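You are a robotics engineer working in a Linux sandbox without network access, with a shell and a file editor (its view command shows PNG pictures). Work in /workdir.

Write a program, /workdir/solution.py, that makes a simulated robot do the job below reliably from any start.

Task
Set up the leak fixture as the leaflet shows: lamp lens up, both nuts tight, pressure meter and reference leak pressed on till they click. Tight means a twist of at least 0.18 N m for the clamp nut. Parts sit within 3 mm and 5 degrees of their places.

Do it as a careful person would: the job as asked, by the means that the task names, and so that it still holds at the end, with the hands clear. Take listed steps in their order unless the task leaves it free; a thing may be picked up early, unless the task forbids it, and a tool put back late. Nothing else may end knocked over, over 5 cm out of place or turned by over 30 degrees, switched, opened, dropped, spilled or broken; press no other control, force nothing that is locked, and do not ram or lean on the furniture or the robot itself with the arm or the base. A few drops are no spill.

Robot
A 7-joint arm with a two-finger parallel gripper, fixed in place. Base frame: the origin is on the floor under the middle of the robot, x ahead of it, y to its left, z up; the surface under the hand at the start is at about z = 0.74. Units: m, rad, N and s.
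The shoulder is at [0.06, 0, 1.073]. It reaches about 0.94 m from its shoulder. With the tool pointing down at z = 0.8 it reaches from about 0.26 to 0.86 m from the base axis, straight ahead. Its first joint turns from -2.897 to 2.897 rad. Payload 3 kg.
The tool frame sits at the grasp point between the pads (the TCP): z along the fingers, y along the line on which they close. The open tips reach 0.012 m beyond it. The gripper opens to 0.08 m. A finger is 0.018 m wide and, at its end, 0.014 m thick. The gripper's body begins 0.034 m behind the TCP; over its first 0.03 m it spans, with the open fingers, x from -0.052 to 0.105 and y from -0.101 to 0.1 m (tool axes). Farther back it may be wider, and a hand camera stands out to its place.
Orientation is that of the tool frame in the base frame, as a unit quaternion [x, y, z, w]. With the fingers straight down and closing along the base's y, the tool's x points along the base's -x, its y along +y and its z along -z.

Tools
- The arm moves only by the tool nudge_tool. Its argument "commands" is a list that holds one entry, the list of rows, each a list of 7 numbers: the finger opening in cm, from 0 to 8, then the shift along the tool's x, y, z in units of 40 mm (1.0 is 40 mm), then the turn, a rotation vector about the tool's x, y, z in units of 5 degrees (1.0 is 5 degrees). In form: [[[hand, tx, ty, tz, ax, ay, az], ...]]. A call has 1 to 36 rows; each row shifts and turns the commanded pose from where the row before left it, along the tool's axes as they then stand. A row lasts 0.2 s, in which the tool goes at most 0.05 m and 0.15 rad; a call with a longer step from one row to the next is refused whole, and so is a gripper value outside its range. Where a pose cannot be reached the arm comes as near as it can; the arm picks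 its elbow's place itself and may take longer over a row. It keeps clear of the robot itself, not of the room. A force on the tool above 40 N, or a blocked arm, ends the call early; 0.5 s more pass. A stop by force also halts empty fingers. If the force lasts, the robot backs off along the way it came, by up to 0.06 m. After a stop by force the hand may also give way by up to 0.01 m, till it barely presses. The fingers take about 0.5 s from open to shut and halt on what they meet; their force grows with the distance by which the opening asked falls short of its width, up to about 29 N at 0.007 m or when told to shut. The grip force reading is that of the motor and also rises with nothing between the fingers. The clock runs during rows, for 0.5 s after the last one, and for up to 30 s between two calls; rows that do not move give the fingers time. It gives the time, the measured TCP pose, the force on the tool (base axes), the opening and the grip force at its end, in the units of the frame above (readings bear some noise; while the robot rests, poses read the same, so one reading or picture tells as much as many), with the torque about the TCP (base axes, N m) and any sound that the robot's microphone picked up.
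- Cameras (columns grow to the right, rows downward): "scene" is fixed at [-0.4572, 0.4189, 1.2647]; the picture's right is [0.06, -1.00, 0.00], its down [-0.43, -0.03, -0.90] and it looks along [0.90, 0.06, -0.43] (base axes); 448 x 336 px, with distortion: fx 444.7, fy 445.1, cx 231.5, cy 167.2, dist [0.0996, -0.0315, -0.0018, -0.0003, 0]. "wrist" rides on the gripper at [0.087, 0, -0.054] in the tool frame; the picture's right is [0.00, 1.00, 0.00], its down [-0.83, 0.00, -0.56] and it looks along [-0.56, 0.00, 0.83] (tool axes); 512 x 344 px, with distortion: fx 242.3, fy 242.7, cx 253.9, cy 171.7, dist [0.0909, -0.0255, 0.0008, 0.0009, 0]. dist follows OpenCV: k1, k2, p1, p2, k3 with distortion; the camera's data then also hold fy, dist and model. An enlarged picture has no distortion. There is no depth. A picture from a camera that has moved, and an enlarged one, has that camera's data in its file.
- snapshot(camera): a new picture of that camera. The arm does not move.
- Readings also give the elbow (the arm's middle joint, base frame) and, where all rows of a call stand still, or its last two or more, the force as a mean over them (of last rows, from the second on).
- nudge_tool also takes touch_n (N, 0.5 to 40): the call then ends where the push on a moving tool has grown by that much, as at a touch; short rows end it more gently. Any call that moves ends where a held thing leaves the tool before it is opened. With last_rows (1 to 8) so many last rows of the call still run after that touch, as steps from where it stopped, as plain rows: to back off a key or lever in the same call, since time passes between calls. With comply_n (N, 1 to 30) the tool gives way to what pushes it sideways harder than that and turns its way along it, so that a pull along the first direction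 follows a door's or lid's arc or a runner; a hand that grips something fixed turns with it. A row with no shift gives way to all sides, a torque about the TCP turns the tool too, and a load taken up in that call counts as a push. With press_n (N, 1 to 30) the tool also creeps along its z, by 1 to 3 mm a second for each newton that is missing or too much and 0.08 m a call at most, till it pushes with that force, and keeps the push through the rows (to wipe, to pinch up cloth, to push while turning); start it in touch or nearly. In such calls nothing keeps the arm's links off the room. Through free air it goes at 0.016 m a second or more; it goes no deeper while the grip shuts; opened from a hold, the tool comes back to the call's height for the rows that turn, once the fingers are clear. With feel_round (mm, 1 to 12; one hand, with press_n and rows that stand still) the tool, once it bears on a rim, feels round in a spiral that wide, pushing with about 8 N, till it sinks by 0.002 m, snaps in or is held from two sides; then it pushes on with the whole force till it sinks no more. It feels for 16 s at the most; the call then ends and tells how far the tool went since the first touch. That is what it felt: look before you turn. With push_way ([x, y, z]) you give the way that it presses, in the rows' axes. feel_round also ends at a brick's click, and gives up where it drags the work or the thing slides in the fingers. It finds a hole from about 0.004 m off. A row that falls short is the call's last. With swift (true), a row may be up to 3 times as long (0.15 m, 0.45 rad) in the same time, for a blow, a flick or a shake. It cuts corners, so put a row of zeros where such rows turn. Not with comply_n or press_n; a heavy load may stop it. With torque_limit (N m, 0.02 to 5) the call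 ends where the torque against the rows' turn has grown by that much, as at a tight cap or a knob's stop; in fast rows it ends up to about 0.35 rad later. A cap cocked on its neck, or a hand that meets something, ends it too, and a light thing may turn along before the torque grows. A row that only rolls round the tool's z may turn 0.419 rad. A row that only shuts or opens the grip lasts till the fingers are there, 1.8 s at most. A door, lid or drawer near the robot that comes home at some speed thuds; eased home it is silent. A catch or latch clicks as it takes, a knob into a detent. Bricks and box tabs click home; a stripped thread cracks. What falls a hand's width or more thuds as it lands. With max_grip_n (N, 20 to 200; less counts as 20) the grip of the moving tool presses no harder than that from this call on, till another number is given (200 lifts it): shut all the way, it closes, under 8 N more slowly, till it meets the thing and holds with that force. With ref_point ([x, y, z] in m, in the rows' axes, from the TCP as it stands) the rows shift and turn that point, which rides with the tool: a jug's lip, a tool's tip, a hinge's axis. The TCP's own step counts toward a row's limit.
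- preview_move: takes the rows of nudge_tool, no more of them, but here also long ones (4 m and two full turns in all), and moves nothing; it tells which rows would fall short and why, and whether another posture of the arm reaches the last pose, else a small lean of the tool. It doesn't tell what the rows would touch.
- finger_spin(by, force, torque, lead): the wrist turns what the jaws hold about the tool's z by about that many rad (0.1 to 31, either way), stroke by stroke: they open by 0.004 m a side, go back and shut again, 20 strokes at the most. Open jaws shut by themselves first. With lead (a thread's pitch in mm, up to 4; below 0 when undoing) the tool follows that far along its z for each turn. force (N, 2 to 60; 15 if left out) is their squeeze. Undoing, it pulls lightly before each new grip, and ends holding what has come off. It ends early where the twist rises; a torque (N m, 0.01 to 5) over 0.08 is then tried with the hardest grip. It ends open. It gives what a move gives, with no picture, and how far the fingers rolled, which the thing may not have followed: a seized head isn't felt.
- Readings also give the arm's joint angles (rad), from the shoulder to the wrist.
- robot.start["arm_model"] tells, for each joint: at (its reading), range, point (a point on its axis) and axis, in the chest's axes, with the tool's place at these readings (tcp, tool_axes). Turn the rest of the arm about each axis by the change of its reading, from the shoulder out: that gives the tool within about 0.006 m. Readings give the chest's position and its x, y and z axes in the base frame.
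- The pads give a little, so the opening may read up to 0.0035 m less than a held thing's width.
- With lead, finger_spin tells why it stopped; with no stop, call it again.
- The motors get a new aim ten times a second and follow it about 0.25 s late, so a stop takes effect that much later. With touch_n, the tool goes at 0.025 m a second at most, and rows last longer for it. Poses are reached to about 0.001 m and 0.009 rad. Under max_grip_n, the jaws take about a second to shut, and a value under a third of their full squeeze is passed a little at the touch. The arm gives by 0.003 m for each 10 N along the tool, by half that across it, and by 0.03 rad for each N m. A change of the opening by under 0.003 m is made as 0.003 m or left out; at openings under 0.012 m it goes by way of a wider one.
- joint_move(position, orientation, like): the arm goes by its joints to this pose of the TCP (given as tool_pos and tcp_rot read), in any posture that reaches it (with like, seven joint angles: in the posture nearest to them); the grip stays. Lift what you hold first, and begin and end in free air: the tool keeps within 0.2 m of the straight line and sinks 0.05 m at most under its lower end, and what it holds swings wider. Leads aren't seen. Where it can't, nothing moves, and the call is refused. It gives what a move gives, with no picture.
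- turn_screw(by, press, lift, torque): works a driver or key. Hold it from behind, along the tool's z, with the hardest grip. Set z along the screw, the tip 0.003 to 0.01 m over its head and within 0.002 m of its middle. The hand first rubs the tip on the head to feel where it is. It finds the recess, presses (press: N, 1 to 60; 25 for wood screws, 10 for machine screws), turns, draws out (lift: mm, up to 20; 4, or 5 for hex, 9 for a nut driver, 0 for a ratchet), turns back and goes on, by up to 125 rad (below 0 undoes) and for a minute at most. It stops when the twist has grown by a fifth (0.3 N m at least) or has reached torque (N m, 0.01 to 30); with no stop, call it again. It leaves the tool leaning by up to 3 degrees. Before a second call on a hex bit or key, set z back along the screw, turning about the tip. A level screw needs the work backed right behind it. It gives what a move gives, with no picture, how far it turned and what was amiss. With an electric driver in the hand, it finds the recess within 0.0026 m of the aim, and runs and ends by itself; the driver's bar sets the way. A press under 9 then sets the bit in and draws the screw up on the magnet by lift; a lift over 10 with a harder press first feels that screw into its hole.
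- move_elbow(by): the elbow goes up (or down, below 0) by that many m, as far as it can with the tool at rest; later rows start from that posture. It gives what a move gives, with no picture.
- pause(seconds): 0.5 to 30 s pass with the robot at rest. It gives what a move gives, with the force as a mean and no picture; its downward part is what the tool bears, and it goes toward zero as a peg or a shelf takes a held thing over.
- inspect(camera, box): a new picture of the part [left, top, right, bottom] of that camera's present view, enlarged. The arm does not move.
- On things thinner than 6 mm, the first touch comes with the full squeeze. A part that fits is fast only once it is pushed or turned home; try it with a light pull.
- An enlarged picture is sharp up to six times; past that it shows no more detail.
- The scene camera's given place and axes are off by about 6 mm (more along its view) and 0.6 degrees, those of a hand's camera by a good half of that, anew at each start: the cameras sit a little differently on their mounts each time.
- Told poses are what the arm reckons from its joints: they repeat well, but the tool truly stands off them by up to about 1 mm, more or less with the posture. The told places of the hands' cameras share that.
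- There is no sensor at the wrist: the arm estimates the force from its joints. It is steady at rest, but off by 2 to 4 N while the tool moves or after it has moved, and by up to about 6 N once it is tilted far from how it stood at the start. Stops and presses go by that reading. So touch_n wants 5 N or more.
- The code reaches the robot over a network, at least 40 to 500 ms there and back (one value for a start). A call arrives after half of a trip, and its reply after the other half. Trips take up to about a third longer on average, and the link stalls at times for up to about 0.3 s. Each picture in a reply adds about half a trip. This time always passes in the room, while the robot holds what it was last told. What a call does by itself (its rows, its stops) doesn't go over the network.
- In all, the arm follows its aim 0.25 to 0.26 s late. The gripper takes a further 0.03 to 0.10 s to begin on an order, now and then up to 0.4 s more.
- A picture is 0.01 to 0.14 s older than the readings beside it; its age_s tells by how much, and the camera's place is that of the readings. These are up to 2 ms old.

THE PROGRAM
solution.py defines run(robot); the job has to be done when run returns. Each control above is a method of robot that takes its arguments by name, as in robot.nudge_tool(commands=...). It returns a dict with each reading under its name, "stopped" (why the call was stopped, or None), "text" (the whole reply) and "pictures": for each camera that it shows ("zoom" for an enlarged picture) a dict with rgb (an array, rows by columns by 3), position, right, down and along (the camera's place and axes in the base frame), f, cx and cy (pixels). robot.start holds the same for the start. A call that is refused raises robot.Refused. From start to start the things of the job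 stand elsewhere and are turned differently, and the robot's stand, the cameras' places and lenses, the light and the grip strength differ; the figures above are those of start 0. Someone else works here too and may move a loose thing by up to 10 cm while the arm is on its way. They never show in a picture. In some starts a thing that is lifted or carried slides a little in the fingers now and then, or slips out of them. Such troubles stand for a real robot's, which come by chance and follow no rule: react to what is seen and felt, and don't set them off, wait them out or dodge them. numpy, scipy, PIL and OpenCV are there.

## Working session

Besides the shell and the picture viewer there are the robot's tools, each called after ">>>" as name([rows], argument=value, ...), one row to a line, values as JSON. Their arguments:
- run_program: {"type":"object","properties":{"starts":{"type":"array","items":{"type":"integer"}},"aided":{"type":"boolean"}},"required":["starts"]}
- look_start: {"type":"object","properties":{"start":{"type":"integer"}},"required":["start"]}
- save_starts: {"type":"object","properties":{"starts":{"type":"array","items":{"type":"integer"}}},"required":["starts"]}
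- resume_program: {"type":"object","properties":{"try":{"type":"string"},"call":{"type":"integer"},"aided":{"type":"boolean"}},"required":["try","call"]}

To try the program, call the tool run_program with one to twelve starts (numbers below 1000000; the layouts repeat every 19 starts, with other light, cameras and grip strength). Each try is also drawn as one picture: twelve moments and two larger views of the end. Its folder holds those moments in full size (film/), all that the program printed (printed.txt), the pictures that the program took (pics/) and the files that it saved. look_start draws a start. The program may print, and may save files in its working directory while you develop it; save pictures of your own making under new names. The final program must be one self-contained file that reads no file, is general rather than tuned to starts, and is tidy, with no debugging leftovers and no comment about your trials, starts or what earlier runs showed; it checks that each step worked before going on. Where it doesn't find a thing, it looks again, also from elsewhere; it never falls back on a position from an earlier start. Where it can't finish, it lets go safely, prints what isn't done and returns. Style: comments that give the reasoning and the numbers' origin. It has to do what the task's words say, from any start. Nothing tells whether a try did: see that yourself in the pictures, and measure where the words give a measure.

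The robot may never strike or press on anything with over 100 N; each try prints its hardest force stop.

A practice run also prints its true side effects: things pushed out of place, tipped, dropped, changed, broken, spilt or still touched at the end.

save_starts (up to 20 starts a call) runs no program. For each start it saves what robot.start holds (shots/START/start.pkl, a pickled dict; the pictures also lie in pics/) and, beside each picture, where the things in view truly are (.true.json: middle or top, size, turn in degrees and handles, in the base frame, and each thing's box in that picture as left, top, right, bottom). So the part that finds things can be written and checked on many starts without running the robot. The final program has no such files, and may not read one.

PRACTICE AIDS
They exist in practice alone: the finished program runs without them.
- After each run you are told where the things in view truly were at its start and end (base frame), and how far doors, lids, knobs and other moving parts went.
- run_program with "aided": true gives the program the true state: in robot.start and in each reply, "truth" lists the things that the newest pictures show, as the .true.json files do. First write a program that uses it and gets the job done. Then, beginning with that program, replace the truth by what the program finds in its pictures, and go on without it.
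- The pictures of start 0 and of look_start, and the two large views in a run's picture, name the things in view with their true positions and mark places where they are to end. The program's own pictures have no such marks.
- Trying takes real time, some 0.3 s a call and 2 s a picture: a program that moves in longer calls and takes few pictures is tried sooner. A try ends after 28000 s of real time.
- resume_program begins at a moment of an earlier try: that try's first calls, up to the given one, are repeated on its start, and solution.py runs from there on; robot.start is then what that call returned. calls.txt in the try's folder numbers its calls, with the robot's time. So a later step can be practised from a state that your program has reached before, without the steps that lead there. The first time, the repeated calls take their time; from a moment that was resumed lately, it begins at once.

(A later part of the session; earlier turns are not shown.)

```bash
cd /workdir && ls && cat build.sh && wc -l src/*.py && awk 'length>120{print FILENAME": "FNR}' src/[a-h]*.py
```

```text
__pycache__
build.sh
lib.py
m1.py
m2.py
m3.py
m4.py
m5.py
m6.py
off.py
pics
runs
shots
show.py
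solution.py
src
src_old1
src_old2
src_old3
src_old4
src_old5
src_old6
src_old7
src_old8
start0
t1.py
t2.py
t3.py
t4.py
tmp
#!/bin/bash
# build.sh [dev file]  : with a dev file, keeps the debug lines
cd /workdir
if [ -n "$1" ]; then cat src/[a-h]*.py src/y_debug.py src/$1 > solution.py
else cat src/[a-h]*.py | grep -v '#D$' > solution.py; fi
python3 -m py_compile solution.py
    89 src/a_geom.py
   231 src/b_shapes.py
   168 src/b_solids.py
   193 src/c_fit.py
   137 src/d_find.py
   249 src/e_arm.py
   311 src/f_bench.py
   258 src/g_plan.py
   332 src/h_job.py
    52 src/h_run.py
    73 src/y_debug.py
    26 src/z_cal.py
    33 src/z_cal2.py
     6 src/z_dev.py
    54 src/z_drop.py
    39 src/z_drop2.py
    33 src/z_drop3.py
    35 src/z_drop4.py
     5 src/z_full.py
     6 src/z_ring.py
    30 src/z_survey.py
     8 src/z_t.py
  2368 total
src/d_find.py: 136
src/h_job.py: 55
src/h_job.py: 162
src/h_job.py: 167
src/h_job.py: 304
```

```bash
cd /workdir && cat src/h_job.py
```

```text
# ---------------------------------------------------------------------------
# Taking parts and putting them in place.
# ---------------------------------------------------------------------------

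HOVER = 60.0  # from this far above its grip, the camera sees a part whole, clear of the fingers
CLICKING = (METER, LEAK)
TIGHT = 0.3   # N m: well over the 0.18 asked for, and under the 0.45 at which the fingers slip


class Hands:
    def __init__(self, bench):
        self.bench, self.arm, self.planner = bench, bench.arm, Planner(bench)
        self.thing = self.hold = None  # what is in the fingers, and its pose in the tool frame
        self.rest = None               # how that lay on the mat
        self.visited = None            # the last place to which a part was carried

    def install(self, place):
        """Fit the part that belongs in a place. False if it only had to be laid ready for that."""
        return self.has_settled(place) or self.fetch(place) and self.put_in(place)

    def is_holding(self):
        return self.thing is not None and self.arm.opening > self.thing.kind.width / 3

    def recover(self, place):
        """Get the hand empty and into the clear."""
        if self.is_holding():
            return self.lay_aside(place)
        if self.thing is not None:
            self.thing.pose = self.arm.pose @ self.hold
            self.bench.forget(self.thing)
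            self.thing = self.hold = None
        self.arm.move(raised(self.arm.pose, 50), 12.0)

    def withdraw(self):
        """End with an empty hand, well above the work. What is still held is lowered till it rests."""
        arm, bench = self.arm, self.bench
        if self.is_holding():
            arm.move(raised(arm.pose, bench.table - arm.pose[2, 3]), 4.0, touch_n=6)
            self.let_go()
        arm.move(raised(arm.pose, 50), 12.0)
        arm.jaws = 80.0
        bench.travel(bench.station(arm.outward(arm.pose[:3, 3]), 420))

    # -- taking

    def fetch(self, place):
        """Take a part for a place. Where it lies badly for that, lay it elsewhere instead and return False."""
        things = self.bench.loose(place.kind)
        for goal in (place, None):
            plans = [(*self.planner.grip(thing, goal), thing) for thing in things]
            grip, _, thing = min(plans, key=lambda plan: plan[1])
            if grip is not None:
                dbg('plan', thing.kind.name, goal is not None, grip.family, grip.skew, round(_), 'r', round(self.arm.radius(thing.middle())))  #D
                self.take(thing, grip)
                if goal is None:
                    self.lay_aside(place)
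                return goal is not None
        self.draw_near(things[0])
        return False

    def draw_near(self, thing):
        """No grip suits the part: press the shut fingertips on its top and draw it over the mat."""
        arm, bench = self.arm, self.bench
        tool, way = self.planner.draw(thing)
        arm.jaws, planned = 0.0, thing.pose
        bench.travel(raised(tool, HOVER))
        bench.note(arm.look())
        if not bench.gauge(thing) or gap(thing.pose, planned) > 10:
            raise Trouble('it is not where it was')
        arm.move(raised(thing.pose @ inv(planned) @ tool, 6), 12.0)
        arm.press(8, 6)
        snap('drag0')  #D
        arm.nudge([shift(*part * way) @ arm.aim for part in np.linspace(0, 1, 21)[1:]], press_n=8,
                  push_way=(-UP @ arm.aim[:3, :3]).tolist())
        snap('drag1')  #D
        dbg('drawn', way.round(), arm.force, arm.joints[3], (tool[:3,3]-planned[:3,3]).round(), tail())  #D
        arm.aim = arm.pose
        arm.move(raised(arm.pose, HOVER), 12.0)
        thing.pose = shift(*way) @ thing.pose
        bench.gauge(thing)

    def take(self, thing, grip):
        """Measure a part from just above its grip, shut the jaws on it, and lift it a little."""
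        arm, bench, kind = self.arm, self.bench, thing.kind
        planned, before, arm.jaws = thing.waist(), thing.pose, grip.opening
        self.planner.tried.append(grip.tool)
        bench.travel(raised(grip.tool, HOVER))
        bench.note(arm.look())
        if not bench.gauge(thing):
            raise Trouble('it is not where it was')
        change = thing.waist() @ inv(planned)
        tool = change @ grip.tool
        error = six_of(inv(grip.tool) @ tool)  # from afar a part is known to some 5 mm; more means another plan
        if (np.linalg.norm(error[:3]) > 15 or np.linalg.norm(error[3:]) > 12
                or tilt_of(inv(change @ before) @ thing.pose) > 6
                or bench.room(tool, thing.width(), grip.opening, thing, 6.0 * (kind is RING)) < 4):
            raise Trouble('it has to be taken another way')
        closed = change @ grip.tool @ grip.hold  # where it will be once the jaws have shut
        if kind is RING:
            self.straddle(tool, grip.drag, closed)
        else:
            self.descend(tool, thing)
        self.thing, self.rest, thing.rest = thing, thing.rest, None
        self.hold = inv(arm.pose) @ (closed if grip.skew or kind is RING else thing.pose)
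        arm.clicked = False
        arm.set_jaws(0, max_grip_n=20 if kind is RING else 200)  # the least and the most that can be asked for
        dbg('closed', round(arm.opening, 1), arm.reply['grip_force'], arm.force)  #D
        if abs(arm.opening + 0.7 - thing.width()) > min(3.0, kind.width / 2):  # the pads give a little
            thing.rest, self.thing = self.rest, None
            arm.set_jaws(grip.opening)
            raise Trouble('the fingers did not shut on it')
        arm.move(raised(arm.aim, 12), 6.0)
        if not self.gauge_hold():
            raise Trouble('it sits badly in the fingers')

    def descend(self, tool, thing):
        """Come down round a part, and centre on it by a last look."""
        arm = self.arm
        arm.move(raised(tool, 26), 16.0)
        if not arm.move(tool, 4.0, touch_n=8) and arm.pose[2, 3] > tool[2, 3] + 2.5:
            raise Trouble('the fingers met something')
        picture = arm.look(surround(thing.solids(), 8))
        outline = unhidden(thing.kind.outline, thing.pose, self.bench.solids(but=thing))
        pose, score = fit(outline, [picture], thing.pose, [2, 2, 0.5, 0, 0, 2])
        log('close', (pose - thing.pose)[:3, 3].round(2), six_of(inv(tool) @ arm.pose).round(2), round(score, 2))  #D
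        if score > SURE:
            error = (tool - arm.pose + pose - thing.pose)[:3, 3]
            thing.pose = pose
            if abs(error @ tool[:3, 0]) > 1.5 or abs(error[2]) > 1.2:
                arm.move(shift(*error) @ arm.aim)
        elif score < SURE / 2 and thing.rest is not None:  # on the fixture, a nut may hide it
            raise Trouble('it is not between the fingers')

    def straddle(self, tool, drag, ring):
        """Get a finger on each side of the ring's wall, draw that aside, and go deeper if there is room."""
        arm = self.arm
        start, normal = shift(*-drag) @ tool, ring[:3, 2]
        above = max(0.0, 1.5 - lowest(placed(fingers(13, 13), inv(ring) @ tool)))  # the tips pass over the rest
        arm.move(shift(*(above + 8) * normal) @ start, 12.0)
        arm.line_up(shift(*(above + 8) * normal) @ start, [1.5, 1.5, 1.0], 2)
        arm.move(shift(*-8 * normal) @ arm.aim, 2.0, touch_n=6)
        if np.any(drag):  # a little too far and back: a finger that rubs down the wall tips the ring
            arm.move(shift(*drag + 2 * unit(drag)) @ arm.aim, 4.0)
            arm.move(shift(*-2 * unit(drag)) @ arm.aim, 2.0)
        arm.move(shift(*-above * normal) @ arm.aim, 1.5, touch_n=6)

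    def gauge_hold(self):
        """Measure how the part sits in the fingers, where it may have slid and swung. False if that isn't clear."""
        arm, kind = self.arm, self.thing.kind
        picture = arm.look(surround(placed(kind.solids, arm.pose @ self.hold), 10))
        self.thing.pose = guess = arm.pose @ self.hold
        pads = arm.pose @ shift(z=PAD)
        outline, best = unhidden(kind.outline, guess, self.bench.solids(but=self.thing)), SURE
        for swings, reach in (((0,), 1.5), (range(-20, 21, 4), 9.0), (range(-20, 21, 5), 17.0)):
            spins = range(-10, 10, 2) if kind in (NEST, NUT) else (0,)
            poses = [pads @ turn(y=swing) @ inv(pads) @ guess @ turn(z=spin) for swing in swings for spin in spins]
            pose = search(outline, [picture], poses, grid(reach, reach / 9, pads[:3, 0], pads[:3, 2]), reach / 12)
            about = shift(*pose[:3, 3]) @ turn(*six_of(pads)[3:]) if kind is RING else pads
            pose, score = fit(outline, [picture], pose, [2, 2, 2, 2, 3, 2], 3.0, about)
            log('hold', (inv(arm.pose) @ pose)[:3, 3].round(2), six_of(inv(pads) @ pose @ inv(guess) @ pads).round(2), round(score, 2), round(arm.opening, 1))  #D
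            if score > best:
                best, self.thing.pose, self.hold = score, pose, inv(arm.pose) @ pose
            if best > CERTAIN:
                break
        dbg('hold', round(best, 2), six_of(inv(pads) @ self.thing.pose @ inv(guess) @ pads).round(1)) if best < CERTAIN or np.abs(six_of(inv(pads) @ self.thing.pose @ inv(guess) @ pads)).max() > 2.5 else 0  #D
        return best > SURE

    # -- putting

    def carry(self, pose):
        """Bring the held part to a pose. False if it isn't clear there how it sits in the fingers."""
        self.bench.travel(pose @ inv(self.hold), placed(self.thing.kind.solids, self.hold), self.thing, 24.0)
        return self.gauge_hold()

    def let_go(self):
        """Open by 5 mm a side, which the plans have left room for, and rise clear."""
        arm, thing = self.arm, self.thing
        arm.unload()
        thing.pose = arm.pose @ self.hold
        self.thing = self.hold = None
        arm.set_jaws(max(thing.kind.width, arm.opening) + 10)
        across = arm.pose[:3, 1]
        arm.move(shift(*45 * unit(UP - across[2] * across)) @ arm.aim, 12.0)  # upward, but along the pads

    def lay_aside(self, place):
        """Set the held part down on the mat as it lay. If it had tumbled, or has swung too far in the fingers
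        for that, turn it as far as the hand can, and let it fall the rest of the way."""
        arm, bench, thing = self.arm, self.bench, self.thing
        rest = UPRIGHT if self.rest is None or thing.kind is RING else self.rest
        tumbled = thing.kind is not LEAK and tilt_of(rest) > 20
        pose = None if tumbled else self.planner.spare_spot(thing, self.hold, rest, place)
        falls = pose is None
        if falls:
            rest = nearest_rest(thing.kind, self.hold, 0.0 if tumbled else tilt_of(rest))
            pose = self.planner.spare_spot(thing, self.hold, rest, place)
        if pose is None:
            raise Failure(f'there is no room to set the {thing.kind.name} down')
        dbg('aside', round(tilt_of(rest)), 'falls' * falls)  #D
        self.carry(raised(pose, FLOOR))
        bench.note(arm.look())
        if clearance(placed(thing.kind.solids, pose), bench.solids(but=thing), 20.0) < 20:
            raise Trouble('something has come in the way')
        arm.move(raised(pose, 9) @ inv(self.hold), 12.0)
        arm.move(raised(pose, -4) @ inv(self.hold), 2.0, touch_n=6)
        self.let_go()
        thing.pose, thing.rest = pose, rest
        if falls:  # so it has to be looked for afresh
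            bench.forget(thing)
        else:
            bench.gauge(thing)

    def put_in(self, place):
        """Carry the held part over its place, measure both again there, fit it, and see that it sits right."""
        bench, thing, self.visited = self.bench, self.thing, place
        for _ in range(3):
            yaw = self.planner.delivery(thing, self.hold, place)[0]
            if yaw is None or not self.carry(raised(bench.seat(place) @ turn(z=yaw), place.lead + 14)):
                raise Trouble('it sits badly in the fingers')
            bench.gauge_fixture()
            home = bench.seat(place) @ turn(z=yaw)
            if self.hook(place, home) if thing.kind is RING else self.insert(place, home):
                break
        else:
            raise Trouble('it does not go home')
        self.let_go()
        if not self.check(thing, place, yaw):
            raise Trouble('it does not sit right')
        return True

    def has_settled(self, place):
        """A part that went missing at its place, or sat askew there, may yet have slid home."""
        arm, bench, kind = self.arm, self.bench, place.kind
        astray = [thing for thing in bench.things if thing.kind is kind and thing.rest is None and not thing.place]
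        if place is not self.visited or kind in CLICKING or not (astray or kind in bench.missing()):
            return False
        seat = bench.seat(place)
        if not astray:
            astray.append(Thing(kind, seat, None))
            bench.things += astray
        arm.jaws = 60.0
        bench.travel(raised(seat, kind.waist + 65) @ hand(90))
        return self.check(astray[0], place, 0.0)

    def line_up(self, pose, tolerance, tries):
        """Bring the held part to a pose, to within a level tolerance."""
        tool = pose @ inv(self.hold)
        self.arm.move(tool, 6.0)
        self.arm.line_up(tool, [tolerance, tolerance, 2.0], tries)

    def insert(self, place, home):
        """Press the part along its guides, whose tapers lead it in from 1.5 to 2.5 mm off. True if it got home."""
        arm, clicks = self.arm, place.kind in CLICKING
        self.line_up(raised(home, place.lead + 2), 0.7, 4)
        log('free', arm.force)  #D
        arm.press(9 if place.kind in (NUT, LAMP) else 12, place.lead + 2)  # the force reads up to 4 to 6 N wrong
        self.gauge_hold()
        entered = self.thing.pose[2, 3] < home[2, 3] + (place.lead / 2 if clicks else place.play + 3.5)
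        dbg('in', self.report(home), arm.force)  #D
        for newtons in (24, 30) if clicks and entered else ():  # the couplings click at 15 to 20 N
            if not arm.clicked:
                arm.press(newtons, 0)
                dbg('pressed', arm.force, arm.clicked)  #D
        return entered and (arm.clicked or not clicks)

    def hook(self, place, home):
        """The inner finger can't pass the collar's rim. So dip the ring's far side over the collar, come down till
        that finger touches the rim, draw the far side snug, and let the ring fall the rest of the way."""
        arm, tilted = self.arm, home @ hooked(self.hold)
        self.line_up(raised(tilted, place.lead + 6.5), 0.7, 5)
        arm.move(raised(arm.aim, -9), 1.5, touch_n=6)
        outward = heading(bearing(apply(arm.pose, [0, 0, PAD]) - home[:3, 3]))
        arm.move(shift(*2.7 * outward + 0.5 * UP) @ arm.pose, 1.0)
        self.gauge_hold()  #D
        dbg('hook', round(tilt_of(tilted), 1), self.report(home))  #D
        return True

    def check(self, thing, place, yaw):
        """Measure a part that has been let go. It counts as fitted if it sits well within what the task allows."""
        home = self.bench.fixture @ place.seat @ turn(z=yaw)
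        picture = self.arm.look(surround(placed(thing.kind.solids, home), 15))
        guesses = [home, thing.pose]
        if thing.kind is RING:  # it may hang with one side on the collar's rim
            hanging = [home @ turn(z=way) @ shift(x=-26, z=place.lead) @ turn(y=tilt) @ shift(x=27)
                       for way in range(0, 360, 20) for tilt in (0, 5, 10, 15)]
            guesses.append(search(ring_outline, [picture], hanging, grid(4, 1.0)))
        thing.pose, score = self.bench.refit(thing, picture, guesses)
        dbg('PLACED', thing.kind.name, self.report(home, thing), round(score, 2))  #D
        error = (inv(home) @ thing.pose)[:3, 3]
        if thing.kind is NUT:  # it sinks till its thread bites
            error[2] /= 2
        if thing.kind in CLICKING and (score < SURE or np.linalg.norm(error) < 5):
            thing.pose, thing.place = home, place  # its click has told that more surely than a picture can
        elif score < SURE:
            self.bench.forget(thing)
        elif np.linalg.norm(error) < 2.4 and tilt_of(inv(home) @ thing.pose) < 4:
            thing.place = place
        return thing.place is place

    def report(self, home, thing=None):  #D
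        pose = (thing or self.thing).pose  #D
        facing = turn(z=self.arm.split(self.arm.pose)[6])  #D
        return np.r_[(pose - home)[:3, 3] @ facing[:3, :3], six_of(inv(facing) @ pose @ inv(home) @ facing)[3:]].round(1)  #D

    # -- screwing

    def tighten(self, place):
        """Run a nut down with the fingers and tighten it. True if it then bears on the bar."""
        arm, bench = self.arm, self.bench
        nut = next(thing for thing in bench.things if thing.place is place)
        stud = np.r_[place.seat[:2, 3], BAR_SEAT + 15.2]  # the nut's foot when it bears on the bar

        def grip():  # the pads on the teeth, the tips 6.5 mm over the nut's foot
            return shift(*apply(bench.fixture, stud)[:2], nut.pose[2, 3] + 19.5) @ hand(arm.outward(nut.middle()))

        arm.jaws = 42.0
        bench.travel(raised(grip(), 32))
        bench.gauge_fixture()
        for _ in range(6):  # the thread takes six turns, a call about three
            arm.move(grip(), 5.0 if arm.pose[2, 3] > grip()[2, 3] + 10 else 16.0)
            arm.line_up(grip(), [0.7, 0.7, 1.5], 3)
            rolled, tight = arm.spin(TIGHT)
            nut.pose = raised(nut.pose, -rolled / (2 * np.pi) * THREAD)
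            pose, score = bench.refit(nut, arm.look(surround(nut.solids(), 8)), [nut.pose])
            nut.pose = pose if score > SURE else nut.pose
            height = nut.pose[2, 3] - apply(bench.fixture, stud)[2]
            dbg('spun', rolled, tight, round(height, 1), round(score, 2), tail())  #D
            if tight:
                break
        arm.move(raised(arm.aim, 40), 12.0)
        return tight and height < 1.5
```

```bash
cd /workdir && cat src/e_arm.py src/h_run.py
```

```text
# ---------------------------------------------------------------------------
# The arm.
# ---------------------------------------------------------------------------

FINGERS_DOWN = np.diag([-1.0, 1.0, -1.0, 1.0])
THREAD = 1.25   # the pitch of the M8 studs
ALOFT = 1130.0  # the leaflet's top is at 1010, and a move by the joints may sink by 50
GIVE = 0.3      # mm per newton along the tool, half of it across (from the robot's description)


def hand(facing, pitch=0.0):
    """Fingers down, the camera looking toward a bearing; pitch swings the fingers that way and the camera down."""
    return turn(z=facing) @ turn(y=-pitch) @ FINGERS_DOWN


def raised(pose, height):
    return shift(z=height) @ pose


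def joined(row):
    """The pose of a position, a lean and a bearing."""
    return shift(*row[:3]) @ turn(*row[3:6]) @ hand(row[6])


def lengths(steps):
    """Of steps in position, lean and bearing. A row may go 50 mm and 8.6 degrees; a degree counts as 4 mm."""
    swing = np.linalg.norm(steps[..., 3:6], axis=-1) + np.abs(steps[..., 6])
    return np.maximum(np.linalg.norm(steps[..., :3], axis=-1), 4 * swing)


class Trouble(Exception):
    """A step went wrong in a way that calls for looking again and starting it over."""


class Failure(Exception):
    """The job can't be finished."""


class Arm:
    def __init__(self, robot):
        self.robot = robot
        self.clicked = False
        self.read(robot.start)
        self.aim = self.pose  # rows add up on the commanded pose, not on the measured one
        self.jaws = 80.0
        model = robot.start['arm_model']
        self.zero_pose, self.zero_joints = self.pose, np.array(model['at'])
        self.limits = np.array(model['range'])
        self.axes = unit(np.array(model['axis']))
        self.pivots = 1000 * (np.array(model['point']) + robot.start['chest position'])
        self.shoulder = self.pivots[0]
        self.lens = robot.start['pictures']['wrist']
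        self.scene = robot.start['pictures']['scene']  #D
        self.camera = inv(self.pose) @ camera_pose(self.lens)  # as told, in the tool frame
        self.camera_samples = []
        self.mount = np.eye(4)  # from the told camera to the true one
        self.mount_doubt = 5.0

    def read(self, reply):
        self.pose = shift(*(1000 * np.array(reply['tool_pos'])))
        self.pose[:3, :3] = Rotation.from_quat(reply['tcp_rot']).as_matrix()
        self.joints = np.array(reply['joint angles'])
        self.opening = 1000 * reply['opening']
        self.force = np.array(reply['force'])
        self.clicked |= any(line.startswith('heard') and ('snap' in line or 'click' in line)
                            for line in reply.get('text', '').splitlines())
        self.reply = reply
        return reply

    # -- kinematics

    def chain(self, joints):
        """The tool's pose, and each joint's pivot and axis, at these joint angles."""
        turns = Rotation.from_rotvec(self.axes * (joints - self.zero_joints)[:, None]).as_matrix()
        pose, pivots, axes = np.eye(4), [], []
        for rotation, pivot, axis in zip(turns, self.pivots, self.axes):
            pivots.append(pose[:3, :3] @ pivot + pose[:3, 3])
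            axes.append(pose[:3, :3] @ axis)
            link = np.eye(4)
            link[:3, :3], link[:3, 3] = rotation, pivot - rotation @ pivot
            pose = pose @ link
        return pose @ self.zero_pose, np.array(pivots), np.array(axes)

    def outward(self, point):
        return bearing(point - self.shoulder)

    def radius(self, point):
        return np.linalg.norm((point - self.shoulder)[:2])

    def split(self, pose):
        """A tool pose as position, lean and bearing, the bearing counted the way that the last joint can turn."""
        across = np.cross(-UP, pose[:3, 2])
        lean = unit(across) * np.degrees(np.arctan2(np.linalg.norm(across), -pose[2, 2]))
        middle = self.outward(pose[:3, 3]) - np.degrees(self.limits[6].mean())
        facing = middle + wrap(bearing(-(turn(*-lean) @ pose)[:3, 0]) - middle)
        return np.r_[pose[:3, 3], lean, facing]

    def posture(self, pose, margin=0.12):
        """Joint angles for a pose with the elbow up, or None if one is within `margin` rad of a limit."""
        out = self.outward(pose[:3, 3])
        joints = np.array([np.radians(out), 0.5, 0.0, 1.7, 0.0, 0.9, np.radians(out - self.split(pose)[6])])
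        for _ in range(40):
            tool, pivots, axes = self.chain(joints)
            twist = Rotation.from_matrix(pose[:3, :3] @ tool[:3, :3].T).as_rotvec()
            error = np.r_[pose[:3, 3] - tool[:3, 3], 300 * twist]  # a radian weighs as 300 mm
            if np.linalg.norm(error) < 0.5:
                inside = (joints > self.limits[:, 0] + margin) & (joints < self.limits[:, 1] - margin)
                return joints if inside.all() else None
            slopes = np.hstack([np.cross(axes, tool[:3, 3] - pivots), 300 * axes]).T
            slopes[:, 2] *= 0.3  # spare the third joint, which swings the elbow sideways
            change = slopes.T @ np.linalg.solve(slopes @ slopes.T + 25 * np.eye(6), error)
            change[2] *= 0.3
            joints = joints + change / max(1.0, np.abs(change).max() / 0.4)
            joints[3] = max(joints[3], 0.6)  # the elbow is straight at 0.47 rad and loses control near there
        return None

    # -- moving

    def between(self, start, goal, spacing):
        """Poses along the straight way between two, as `split` gives them; a degree counts as 4 mm."""
        a, b = self.split(start), self.split(goal)
        return np.linspace(a, b, int(lengths(b - a) / spacing) + 2)

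    def nudge(self, poses, **options):
        """One call, a row for each pose. True if the tool got to the last one."""
        rows, last = [], self.aim
        for pose in poses:
            rows.append([self.jaws / 10, *(six_of(inv(last) @ pose) / [40, 40, 40, 5, 5, 5]).tolist()])
            last = pose
        reply = self.read(self.robot.nudge_tool(commands=[rows], **options))
        # The commanded pose is not told, and stops and presses shift it. Where the tool is farther
        # from its aim than friction and load explain, take the aim to be where the tool is.
        error = six_of(inv(last) @ self.pose)
        off, askew = np.linalg.norm(error[:3]) - GIVE * np.linalg.norm(self.force), np.linalg.norm(error[3:])
        self.aim = self.pose if reply['stopped'] or off > 1.2 or askew > 1.2 else last
        if self.aim is not last: log('stop', error.round(1), self.force)  #D
        if 'left the tool' in (reply['stopped'] or ''):
            raise Trouble('it slipped out of the fingers')
        return not reply['stopped'] and off < 8 and askew < 4

    def follow(self, path, pace, **options):
        """Go along a path of `split` poses, at most `pace` mm a row, easing in and out."""
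        along = np.r_[0, np.cumsum(lengths(np.diff(path, axis=0)))]
        count = int(1.3 * along[-1] / pace) + 1
        even = np.arange(1, count + 1) / count
        marks = along[-1] * (even - 0.3 * np.sin(2 * np.pi * even) / (2 * np.pi))
        poses = [joined(row) for row in np.transpose([np.interp(marks, along, column) for column in path.T])]
        return all(self.nudge(poses[k:k + 36], **options) for k in range(0, count, 36))

    def move(self, goal, pace=32.0, **options):
        return self.follow(self.between(self.aim, goal, 1e4), pace, **options)

    def repose(self, goal):
        """Go to a pose by the joints, into the elbow-up posture that the plans count on."""
        like = self.posture(goal)
        self.read(self.robot.joint_move(position=(goal[:3, 3] / 1000).tolist(),
                                        orientation=Rotation.from_matrix(goal[:3, :3]).as_quat().tolist(),
                                        like=(self.joints if like is None else like).tolist()))
        self.aim = self.pose

    def unwind(self):
        """Restore the elbow. At full stretch it may pass through straight, and rows can't bring it back from there.
        Rows also let it wander sideways, as the third joint shows, till the shoulder meets its limits: raise it
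        again, and where that isn't enough, change the posture high above everything."""
        if self.joints[3] < 0.52:
            self.repose(shift(*50 * (UP - heading(self.outward(self.pose[:3, 3])))) @ self.pose)
            dbg('unbent', self.joints)  #D
        if abs(self.joints[2]) > 0.5 and self.move(raised(self.aim, 50), 16.0):  # the tool wanders by some 15 mm
            if self.read(self.robot.move_elbow(by=0.3))['stopped']:
                self.aim = self.pose
            dbg('elbow', self.joints)  #D
        if abs(self.joints[2]) > 0.9 and self.move(raised(self.aim, ALOFT - self.aim[2, 3])):
            self.repose(self.aim)
            dbg('reposed', self.joints)  #D

    def line_up(self, goal, tolerance, tries):
        """Friction leaves the tool up to 1 mm off its aim, differently after each move. Aim past the
        goal by the error, till that is within the tolerances along the base's axes."""
        for _ in range(tries):
            self.look(self.pose[None, :3, 3])
            error = (goal - self.pose)[:3, 3]
            log('line_up', error.round(2))  #D
            if np.linalg.norm(error / tolerance) < 1:
                return
            self.move(shift(*error) @ self.aim)

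    def press(self, newtons, distance):
        """Creep down about this far till the tool pushes with a force, giving way sideways to what guides it."""
        for rows in (int(distance / 3) + 6, 8, 8):  # it goes some 3 mm a row
            self.nudge([self.aim] * rows, press_n=newtons, push_way=(-UP @ self.aim[:3, :3]).tolist(), comply_n=5)
            if not self.reply['stopped']:  # the aim has crept on, and stays ahead by what the arm gives
                along = self.pose[:3, 2] * (self.pose[:3, 2] @ self.force)
                self.aim = shift(*-GIVE * (self.force + along) / 2) @ self.pose
            if self.force[2] > 0.7 * newtons:
                return

    def spin(self, torque):
        """Screw on with the fingers. Gives how far they rolled in rad, and whether the torque was reached."""
        reply = self.read(self.robot.finger_spin(by=31, force=15, torque=torque, lead=THREAD))
        self.aim, self.jaws = self.pose, self.opening
        return reply['fingers rolled'], 'rose to the torque' in (reply['stopped'] or '')

    def unload(self):
        """Take the aim back to where the tool stands, so that it doesn't spring forward when the jaws open."""
        self.move(self.pose, 8.0)

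    def set_jaws(self, opening, **options):
        self.jaws = float(np.clip(opening, 0, 80))
        self.nudge([self.aim], **options)

    # -- looking

    def look(self, points=None):
        """A picture enlarged round these points, or the whole view. It also tells the tool's pose
        to 0.1 mm, which is finer than the readings do."""
        size = np.array(self.lens['rgb'].shape[1::-1], float)
        middle, half = size / 2, size / 2
        if points is not None:
            local = apply(inv(self.pose @ self.camera @ self.mount), points)
            flat = local[:, :2] / np.maximum(local[:, 2:], 20.0)
            flat *= 1 + self.lens['dist'][0] * np.minimum(np.sum(flat ** 2, 1, keepdims=True), 1.0)
            pixels = np.clip(flat * self.lens['f'] + [self.lens['cx'], self.lens['cy']], 0, size)
            half = size / 2 * np.clip(np.max(np.ptp(pixels, axis=0) / size), 0.2, 1.0)
            middle = np.clip((pixels.min(0) + pixels.max(0)) / 2, half, size - half)
        box = np.clip(np.round([middle - half, middle + half]), 0, size).astype(int).ravel().tolist()
        data = self.robot.inspect(camera='wrist', box=box)['pictures']['zoom']
        if len(self.camera_samples) < 8:  # the readings' noise averages out of the camera's told place
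            self.camera_samples.append(six_of(inv(self.pose) @ camera_pose(data)))
            self.camera = step(np.mean(self.camera_samples, 0))
        self.pose = camera_pose(data) @ inv(self.camera)
        picture = Picture(data, self.pose, self.opening)
        picture.correct(self.mount, self.mount_doubt)
        return picture

    def calibrate(self):
        """Find how the camera sits on the hand from where it shows the fingers. True if they were clear to see."""
        pictures = []
        for _ in range(2):
            pictures.append(self.look(apply(self.pose, box_corners([[-9, -60, -24], [9, 60, 14]]))))
            pictures[-1].clear[:] = 1
        outline = finger_outline(self.opening)
        # The mount is said to be off by 3 to 4 mm and a third of a degree.
        x, score = solve(lambda eye: outline, pictures, lambda x: [inv(self.camera @ step(x))] * 2,
                         [4, 4, 4, 0.5, 0.5, 0.5], [9, 7, 5, 3, 2, 1, 0.6, 0.4, 0.4])
        if score > 0.75:
            self.mount, self.mount_doubt = step(x), 1.2
        return score > 0.75


# ---------------------------------------------------------------------------
# The job.
# ---------------------------------------------------------------------------

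TRIES = 15  # for a step; drawing a part near, each go at righting it and each slip take one


def steps_of(hands):
    """The leaflet's steps in their order: a name, the place it concerns, and a function that tells if it worked."""
    steps = [('find the base plate and the parts', None, hands.bench.explore)]
    for place in PLACES:
        steps.append((f'fit the {place.name}', place, partial(hands.install, place)))
        if place is NUT_PLACES[-1]:  # the second nut settles the bar, so the first is gone over again
            steps += [(f'{verb} the {nut.name}', nut, partial(hands.tighten, nut))
                      for verb, nut in zip(('tighten', 'tighten', 'retighten'), NUT_PLACES * 2)]
    return steps


def persist(hands, name, place, action):
    """Do a step, starting it over whenever something goes wrong."""
    troubled = False
    for _ in range(TRIES):
        try:
            if troubled:
                hands.recover(place)
            troubled = False
            if action():
                return
        except (Trouble, hands.arm.robot.Refused) as trouble:
            print(f'{name}: {trouble}')
            dbg('TROUBLE', trouble)  #D
            troubled = True
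    raise Failure(f'{TRIES} tries came to nothing')


def run(robot):
    hands = Hands(Bench(Arm(robot)))
    steps = steps_of(hands)
    try:
        while steps:
            persist(hands, *steps[0])
            steps.pop(0)
        print('The fixture is set up.')
    except Failure as failure:
        print(f'Stopped: {failure}. Not done: {"; ".join(name for name, _, _ in steps)}.')
    for _ in range(3):
        try:
            return hands.withdraw()
        except (Trouble, robot.Refused) as trouble:
            print(f'withdraw: {trouble}')
```

```bash
cd /workdir && cat src/f_bench.py
```

```text
# ---------------------------------------------------------------------------
# The bench: what stands where, and how to get about among it.
# ---------------------------------------------------------------------------

TABLE = 740.0   # from the robot's description; the fixture's outline refines it
FLOOR = 50.0    # travel at least this high: it clears any loose part, wherever it has been moved
MARGIN = 12.0   # and this far from everything known


@dataclass(eq=False)
class Thing:
    kind: Kind
    pose: np.ndarray
    rest: np.ndarray  # how it rests on the mat; None in the hand and on the fixture
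    place: object = None  # once it has been fitted

    def solids(self):
        return placed(self.kind.solids, self.pose)

    def middle(self):
        return self.solids()[0].pose[:3, 3]

    def waist(self):
        """The frame in which it is gripped: z up, and x along it if it is oblong or lies on its side."""
        frame = self.pose @ shift(z=self.kind.waist)
        if self.kind.period != 180:
            return shift(*frame[:3, 3]) @ turn(z=bearing(frame[:3, 2]) * is_lying(frame))
        if self.has_tumbled():
            return shift(*self.middle()) @ turn(z=bearing(frame[:3, 2 if self.is_on_edge() else 1]) - 90)
        return frame

    def width(self):
        """Between the pads. A nest or bar that has tumbled is held by two faces of its block."""
        if self.kind.period == 180 and self.has_tumbled():
            return 2 * self.kind.solids[0].half[2 if self.is_on_edge() else 1]
        return self.kind.width

    def has_tumbled(self):
        """The leak, which is laid out on its side, and a leaning ring are righted on the way to their places."""
        return self.kind not in (LEAK, RING) and tilt_of(self.pose) > 20

    def is_on_edge(self):
        """Of the nest or the bar: whether it stands on a long side."""
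        return abs(self.pose[2, 1]) > 0.7


class Bench:
    def __init__(self, arm):
        self.arm = arm
        self.table = TABLE
        self.fixture = self.leaflet = self.seal_rest = None
        self.things = []
        self.views, self.mats = [], []  # whole views from above, and where they show the mat
        self.last_seen = None           # where a part was when it went missing

    # -- keeping clear

    def solids(self, but=None):
        """Of all that is known."""
        fixed = ((FIXTURE, self.fixture), (LEAFLET, self.leaflet), (SEAL_REST, self.seal_rest))
        return ([solid for solids, pose in fixed if pose is not None for solid in placed(solids, pose)]
                + [solid for thing in self.things if thing is not but for solid in thing.solids()])

    def hand_solids(self, tool):
        """The hand without its fingers, and the wrist, which stays turned toward the shoulder."""
        wrist = shift(*apply(tool, [0, 0, -207]))
        back = unit(np.cross(tool[:3, 2], np.cross(self.arm.shoulder - wrist[:3, 3], tool[:3, 2])))
        wrist[:3, :3] = np.stack([back, np.cross(tool[:3, 2], back), tool[:3, 2]], 1)
        return placed(HAND, tool) + placed(WRIST, wrist)

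    def room(self, tool, narrow, wide, thing, play=0.0):
        """The clearance of a hand that takes or lets go of a thing. The fingers, whose size is known
        closely, count 5 mm more, may come close to the mat, and may stop short by `play`."""
        others = self.solids(but=thing)
        body, tips = self.hand_solids(tool), placed(fingers(narrow, wide), raised(tool, play))
        return min(clearance(body, others, 15.0), lowest(body) - self.table, clearance(tips, others, 10.0) + 5,
                   15.0 if lowest(tips) > self.table + 0.5 else 0.0)

    def travel(self, goal, load=(), but=None, pace=32.0):
        """Go up, across as low as is safe, and down. `load` is the held solids in the tool frame."""
        arm = self.arm
        arm.unwind()
        path = arm.between(arm.aim, goal, 15.0)
        others = self.solids(but)
        load = [*load, *fingers(min(arm.opening, arm.jaws or 80), max(arm.opening, arm.jaws))]
        lifts = []
        for row in path:
            moving = self.hand_solids(joined(row)) + placed(load, joined(row))
            lift = max(0.0, self.table + FLOOR - lowest(moving))
            while lift < 300 and clearance(placed(moving, shift(z=lift)), others, MARGIN) < MARGIN:
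                lift += 10.0
            lifts.append(lift)
        # Hold each height for a step on either side, and ramp between heights at 45 degrees.
        steps = np.abs(np.subtract.outer(range(len(path)), range(len(path))))
        across = path.copy()
        across[:, 2] = np.max(path[:, 2] + lifts - 15.0 * (steps - 1).clip(0), axis=1)
        across[:, 2] = np.maximum(across[:, 2], path[:, 2])
        log('travel', np.round(across[::4, 2] - self.table).astype(int)) if across[:, 2].min() < 1000 else 0  #D
        if not arm.follow(np.vstack([path[:1], across, path[-1:]]), pace):
            raise Trouble('the arm was stopped on its way')

    # -- finding things

    def station(self, outward, radius, height=430.0):
        """A pose from which the camera looks down on the mat, the fingers out of the way on the far side."""
        attitude = hand(outward, -12)
        eye = self.arm.shoulder * [1, 1, 0] + radius * heading(outward) + (self.table + height) * UP
        return shift(*(eye - (attitude @ self.arm.camera)[:3, 3])) @ attitude

    def find_fixture(self):
        """Go over the middle of the mat as the scene camera shows it, and look round from there."""
        arm = self.arm
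        rows, columns = arm.robot.start['pictures']['scene']['rgb'].shape[:2]
        scene = Picture(arm.robot.inspect(camera='scene', box=[0, 0, columns, rows])['pictures']['zoom'])
        mat, ways = colours(scene)['mat'], np.arange(-120, 121, 5)
        foot = arm.shoulder * [1, 1, 0] + self.table * UP
        weights = [share(scene, mat, foot + np.outer(range(450, 850, 20), heading(way))) + 1e-6 for way in ways]
        middle = np.average(ways, weights=weights)
        calibrated = False
        for aside, radius in ((0, 420), (0, 530), (25, 530), (-25, 530), (50, 500), (-50, 500)):
            arm.jaws = 80.0 if calibrated else 50.0
            self.travel(self.station(middle + aside, radius))
            calibrated = calibrated or arm.calibrate()
            pose = spot_fixture(arm.look(), self.table) if calibrated else None
            if pose is not None:
                self.fixture = pose
                if self.gauge_fixture([5, 5, 5, 0, 0, 1.5]):
                    self.table = self.fixture[2, 3]
                    return
                self.fixture = None
        raise Failure('the base plate was not found')

    def gauge_fixture(self, slack=(2, 2, 1.5, 0.3, 0.3, 0.4)):
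        """Measure the fixture again from here. The arm's reckoning is off by up to half a degree,
        differently in each posture, so only a measure from close by is good for fitting a part."""
        picture = self.arm.look(surround(placed(FIXTURE[:1], self.fixture), 10))
        picture = picture.without([solid.grown(1.5) for thing in self.things for solid in thing.solids()])
        pose, score = fit(fixture_outline, [picture], self.fixture, slack, 3.0, self.fixture)
        dbg('fixture', six_of(inv(self.fixture) @ pose).round(2), round(score, 2))  #D
        if score < SURE:
            return False
        for thing in self.things:
            if thing.place:
                thing.pose = pose @ inv(self.fixture) @ thing.pose
        self.fixture = pose
        return True

    def seat(self, place):
        """The ring, the lamp and the bell centre on the nest, which has 0.6 mm of play on its dowels."""
        pose = self.fixture @ place.seat
        for thing in self.things:
            if thing.kind is NEST and thing.place and place.kind in (RING, LAMP, BELL):
                pose[:2, 3] = thing.pose[:2, 3]
        return pose

    def missing(self, things=None):
        """The kinds of part that are lacking among some things, or among all that are known."""
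        kinds = [thing.kind for thing in (self.things if things is None else things)]
        return [kind for kind in KINDS if kinds.count(kind) < (2 if kind is NUT else 1)]

    def unfitted(self):
        return self.missing([thing for thing in self.things if thing.place])

    def forget(self, thing):
        self.things.remove(thing)
        self.last_seen = thing.middle()

    def survey(self, wanted):
        """Look over the mat, from more and more places, till these kinds of part have been found."""
        arm = self.arm
        out = arm.outward(self.fixture[:3, 3])
        # The first three views overlap and cover the mat within reach; the others look round things that hide it.
        stations = [(out + aside, radius, height) for aside, radius, height in (
            (0, 530, 430), (28, 530, 430), (-28, 530, 430), (0, 400, 430),
            (-45, 460, 430), (-14, 620, 340), (14, 620, 340), (45, 460, 430))]
        if self.last_seen is not None:  # the camera looks 22 degrees outward
            stations.insert(0, (arm.outward(self.last_seen), np.clip(arm.radius(self.last_seen) - 130, 380, 620), 340))
        arm.jaws = 80.0
        for station in stations:
            self.travel(self.station(*station))
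            self.views.append(arm.look())
            self.mats.append(colours(self.views[-1])['mat'])
            if self.leaflet is None or len(self.views) <= 3:
                pose, score = spot_leaflet(self.views, self.fixture)
                self.leaflet = pose if score > 0.4 else self.leaflet
            self.note(self.views[-1])
            if not set(wanted) & set(self.missing()) and self.leaflet is not None and len(self.views) >= 3:
                return

    def search_plate(self, kind):
        """A part that has fallen on the base plate doesn't stand out by its colour: try its outline all over it."""
        arm, middle = self.arm, apply(self.fixture, [0, -17, PLATE_TOP])
        for aside in (0, 10, -10):
            self.travel(self.station(arm.outward(middle) + aside, arm.radius(middle) - 90, 300))
            picture = arm.look(surround(placed(FIXTURE[:1], self.fixture), 30))
            picture = picture.without([solid.grown(1) for solid in self.solids()[2:]])
            pose, score, _, rest = recognise([kind], picture, middle, 126.0)
            if score > (SURE + CERTAIN) / 2:
                return self.things.append(Thing(kind, pose, rest))

    def level(self, point):
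        """The point on the mat, or on the base plate, that lies under another."""
        plate = placed(FIXTURE, self.fixture)[0]
        return np.r_[point[:2], self.table + PLATE_TOP * (plate.distance(np.r_[point[:2], self.table + 10][None]) < 0)]

    def explore(self):
        """A part that isn't found now is looked for again when its turn comes."""
        if self.fixture is None:
            self.find_fixture()
        self.survey(KINDS)
        return True

    def loose(self, kind):
        """The parts of a kind that are still to be fitted."""
        if kind in self.missing():
            self.survey([kind])
        if kind in self.missing():
            self.search_plate(kind)
        things = [thing for thing in self.things if thing.kind is kind and not thing.place]
        if not things:
            raise Failure(f'the {kind.name} was not found')
        return things

    def note(self, wide):
        """Enlarge each patch of a whole view that no known thing explains, and see which part it is."""
        tried = []
        for kind in self.unfitted():
            view = wide.without([solid.grown(4) for solid in self.solids() if not self.bears(solid, kind)])
            masks = colours(view)
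            for point in candidates(kind, view, masks, self.table):
                around = point + [(kind.span / 2 + 22) * heading(way) for way in range(0, 360, 20)]
                if (share(view, masks['mat'], around) > 0.25 and self.arm.radius(point) < 950
                        and steepness(view.camera[:3, 3] - point, 0) > 0.4  # at a flat angle the mat glares
                        and not any(np.linalg.norm(point - other) < 15 for other in tried)):
                    self.identify(kind, point)
                    tried += [point] if 'grey' in kind.colours else []

    def bears(self, solid, kind):
        """Whether this is the seal rest, which lies under the ring and hides nothing of it."""
        is_there = self.seal_rest is not None and gap(solid.pose, self.seal_rest) < 1e-6
        return kind is RING and is_there and not solid.rounding

    def identify(self, kind, point):
        """Enlarge a patch of about a part's colour and size, and list what it turns out to be."""
        size = max(solid.half.max() for solid in kind.solids) + 28
        picture = self.arm.look(point + box_corners([[-size, -size, 0], [size, size, 35]]))
        hiding = placed(FIXTURE, self.fixture)
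        hiding += [solid for thing in self.things if thing.rest is None for solid in thing.solids()]
        picture = picture.without([solid.grown(1) for solid in hiding if solid.distance(point[None]) < size])
        rivals = [rival for rival in self.unfitted() if rival.colours[0] == kind.colours[0]]
        pose, score, kind, rest = recognise(rivals, picture, point, 18.0)
        if score < SURE or not picture.frames(surround(placed(kind.solids, pose), -3)):
            return
        same = sorted((thing for thing in self.things if thing.kind is kind and thing.rest is not None),
                      key=lambda thing: gap(thing.pose, pose))
        if same and (gap(same[0].pose, pose) < 15 or kind not in self.missing() and score > CERTAIN):
            same[0].pose, same[0].rest = pose, rest
        elif kind in self.missing():
            self.things.append(Thing(kind, pose, rest))
        if kind is RING:
            self.gauge_rest(picture, pose)

    def gauge_rest(self, picture, ring):
        """A ring that lies high is on its rest, which shows as a block that hides the mat."""
        foot = shift(*ring[:2, 3], ring[2, 3] - REST_HEIGHT)
        is_high = abs(foot[2, 3] - self.table) < 4 and tilt_of(ring) < 5
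        if is_high and (self.seal_rest is None or not 6 < gap(self.seal_rest, ring) < 20):
            points, covered = surround(SEAL_REST, -1), ~colours(picture)['mat']
            poses = [foot @ turn(z=yaw) for yaw in range(0, 180, 2)]
            shares = np.array([share(picture, covered, apply(pose, points)) for pose in poses])
            self.seal_rest = poses[gaussian_filter1d(shares, 2.0, mode='wrap').argmax()]
            log('rest', six_of(self.seal_rest).round(1), shares.max().round(2))  #D

    def gauge(self, thing):
        """Measure a loose part from close by. If it isn't there any more, forget it and return False."""
        kind, before = thing.kind, thing.pose
        picture = self.arm.look(surround(thing.solids(), 16))
        if thing.rest is None:
            thing.pose, score = self.refit(thing, picture, [thing.pose])
        else:
            points, eye = surround(thing.solids(), 0)[::7], picture.camera[:3, 3]
            picture = picture.without([s.grown(1) for s in self.solids(but=thing)
                                       if hidden(points, eye, [s]).any() and not self.bears(s, kind)])
            point, lying = self.level((before @ inv(thing.rest))[:3, 3]), is_lying(before)
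            if kind is RING or thing.has_tumbled():  # how these rest is easily mistaken from afar
                thing.pose, score, _, thing.rest = recognise([kind], picture, point, 14.0)
            else:
                yaws = bearing(before[:3, 2 if lying else 0]) + np.arange(-10, 11, 2.0)
                thing.pose, score = locate(kind, thing.rest, picture, point, 14.0,
                                           yaws if lying or kind.period == 180 else None)
        dbg('gauge', kind.name, six_of(inv(before) @ thing.pose).round(1), round(score, 2))  #D
        if score < SURE:
            self.forget(thing)
        elif kind is RING and thing.rest is not None:
            self.gauge_rest(picture, thing.pose)
        return score >= SURE

    def refit(self, thing, picture, guesses):
        """The pose of a part on the fixture, from the best of some guesses, and its score."""
        kind = thing.kind
        outline = unhidden(kind.outline, guesses[0], self.solids(but=thing))
        if kind is NUT:
            guesses = [search(outline, [picture], [guess @ turn(z=yaw) for yaw in range(-10, 10, 2)],
                              grid(5, 0.5, UP, 0 * UP), 0.4) for guess in guesses]
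        return best_of(fit(outline, [picture], guess, [2, 2, 3, 2, 2, 2]) for guess in guesses)

    def mat_share(self, points):
        """The greatest share of these points at which a view from above has shown bare mat."""
        return max(share(view, mat, points) for view, mat in zip(self.views, self.mats))
```

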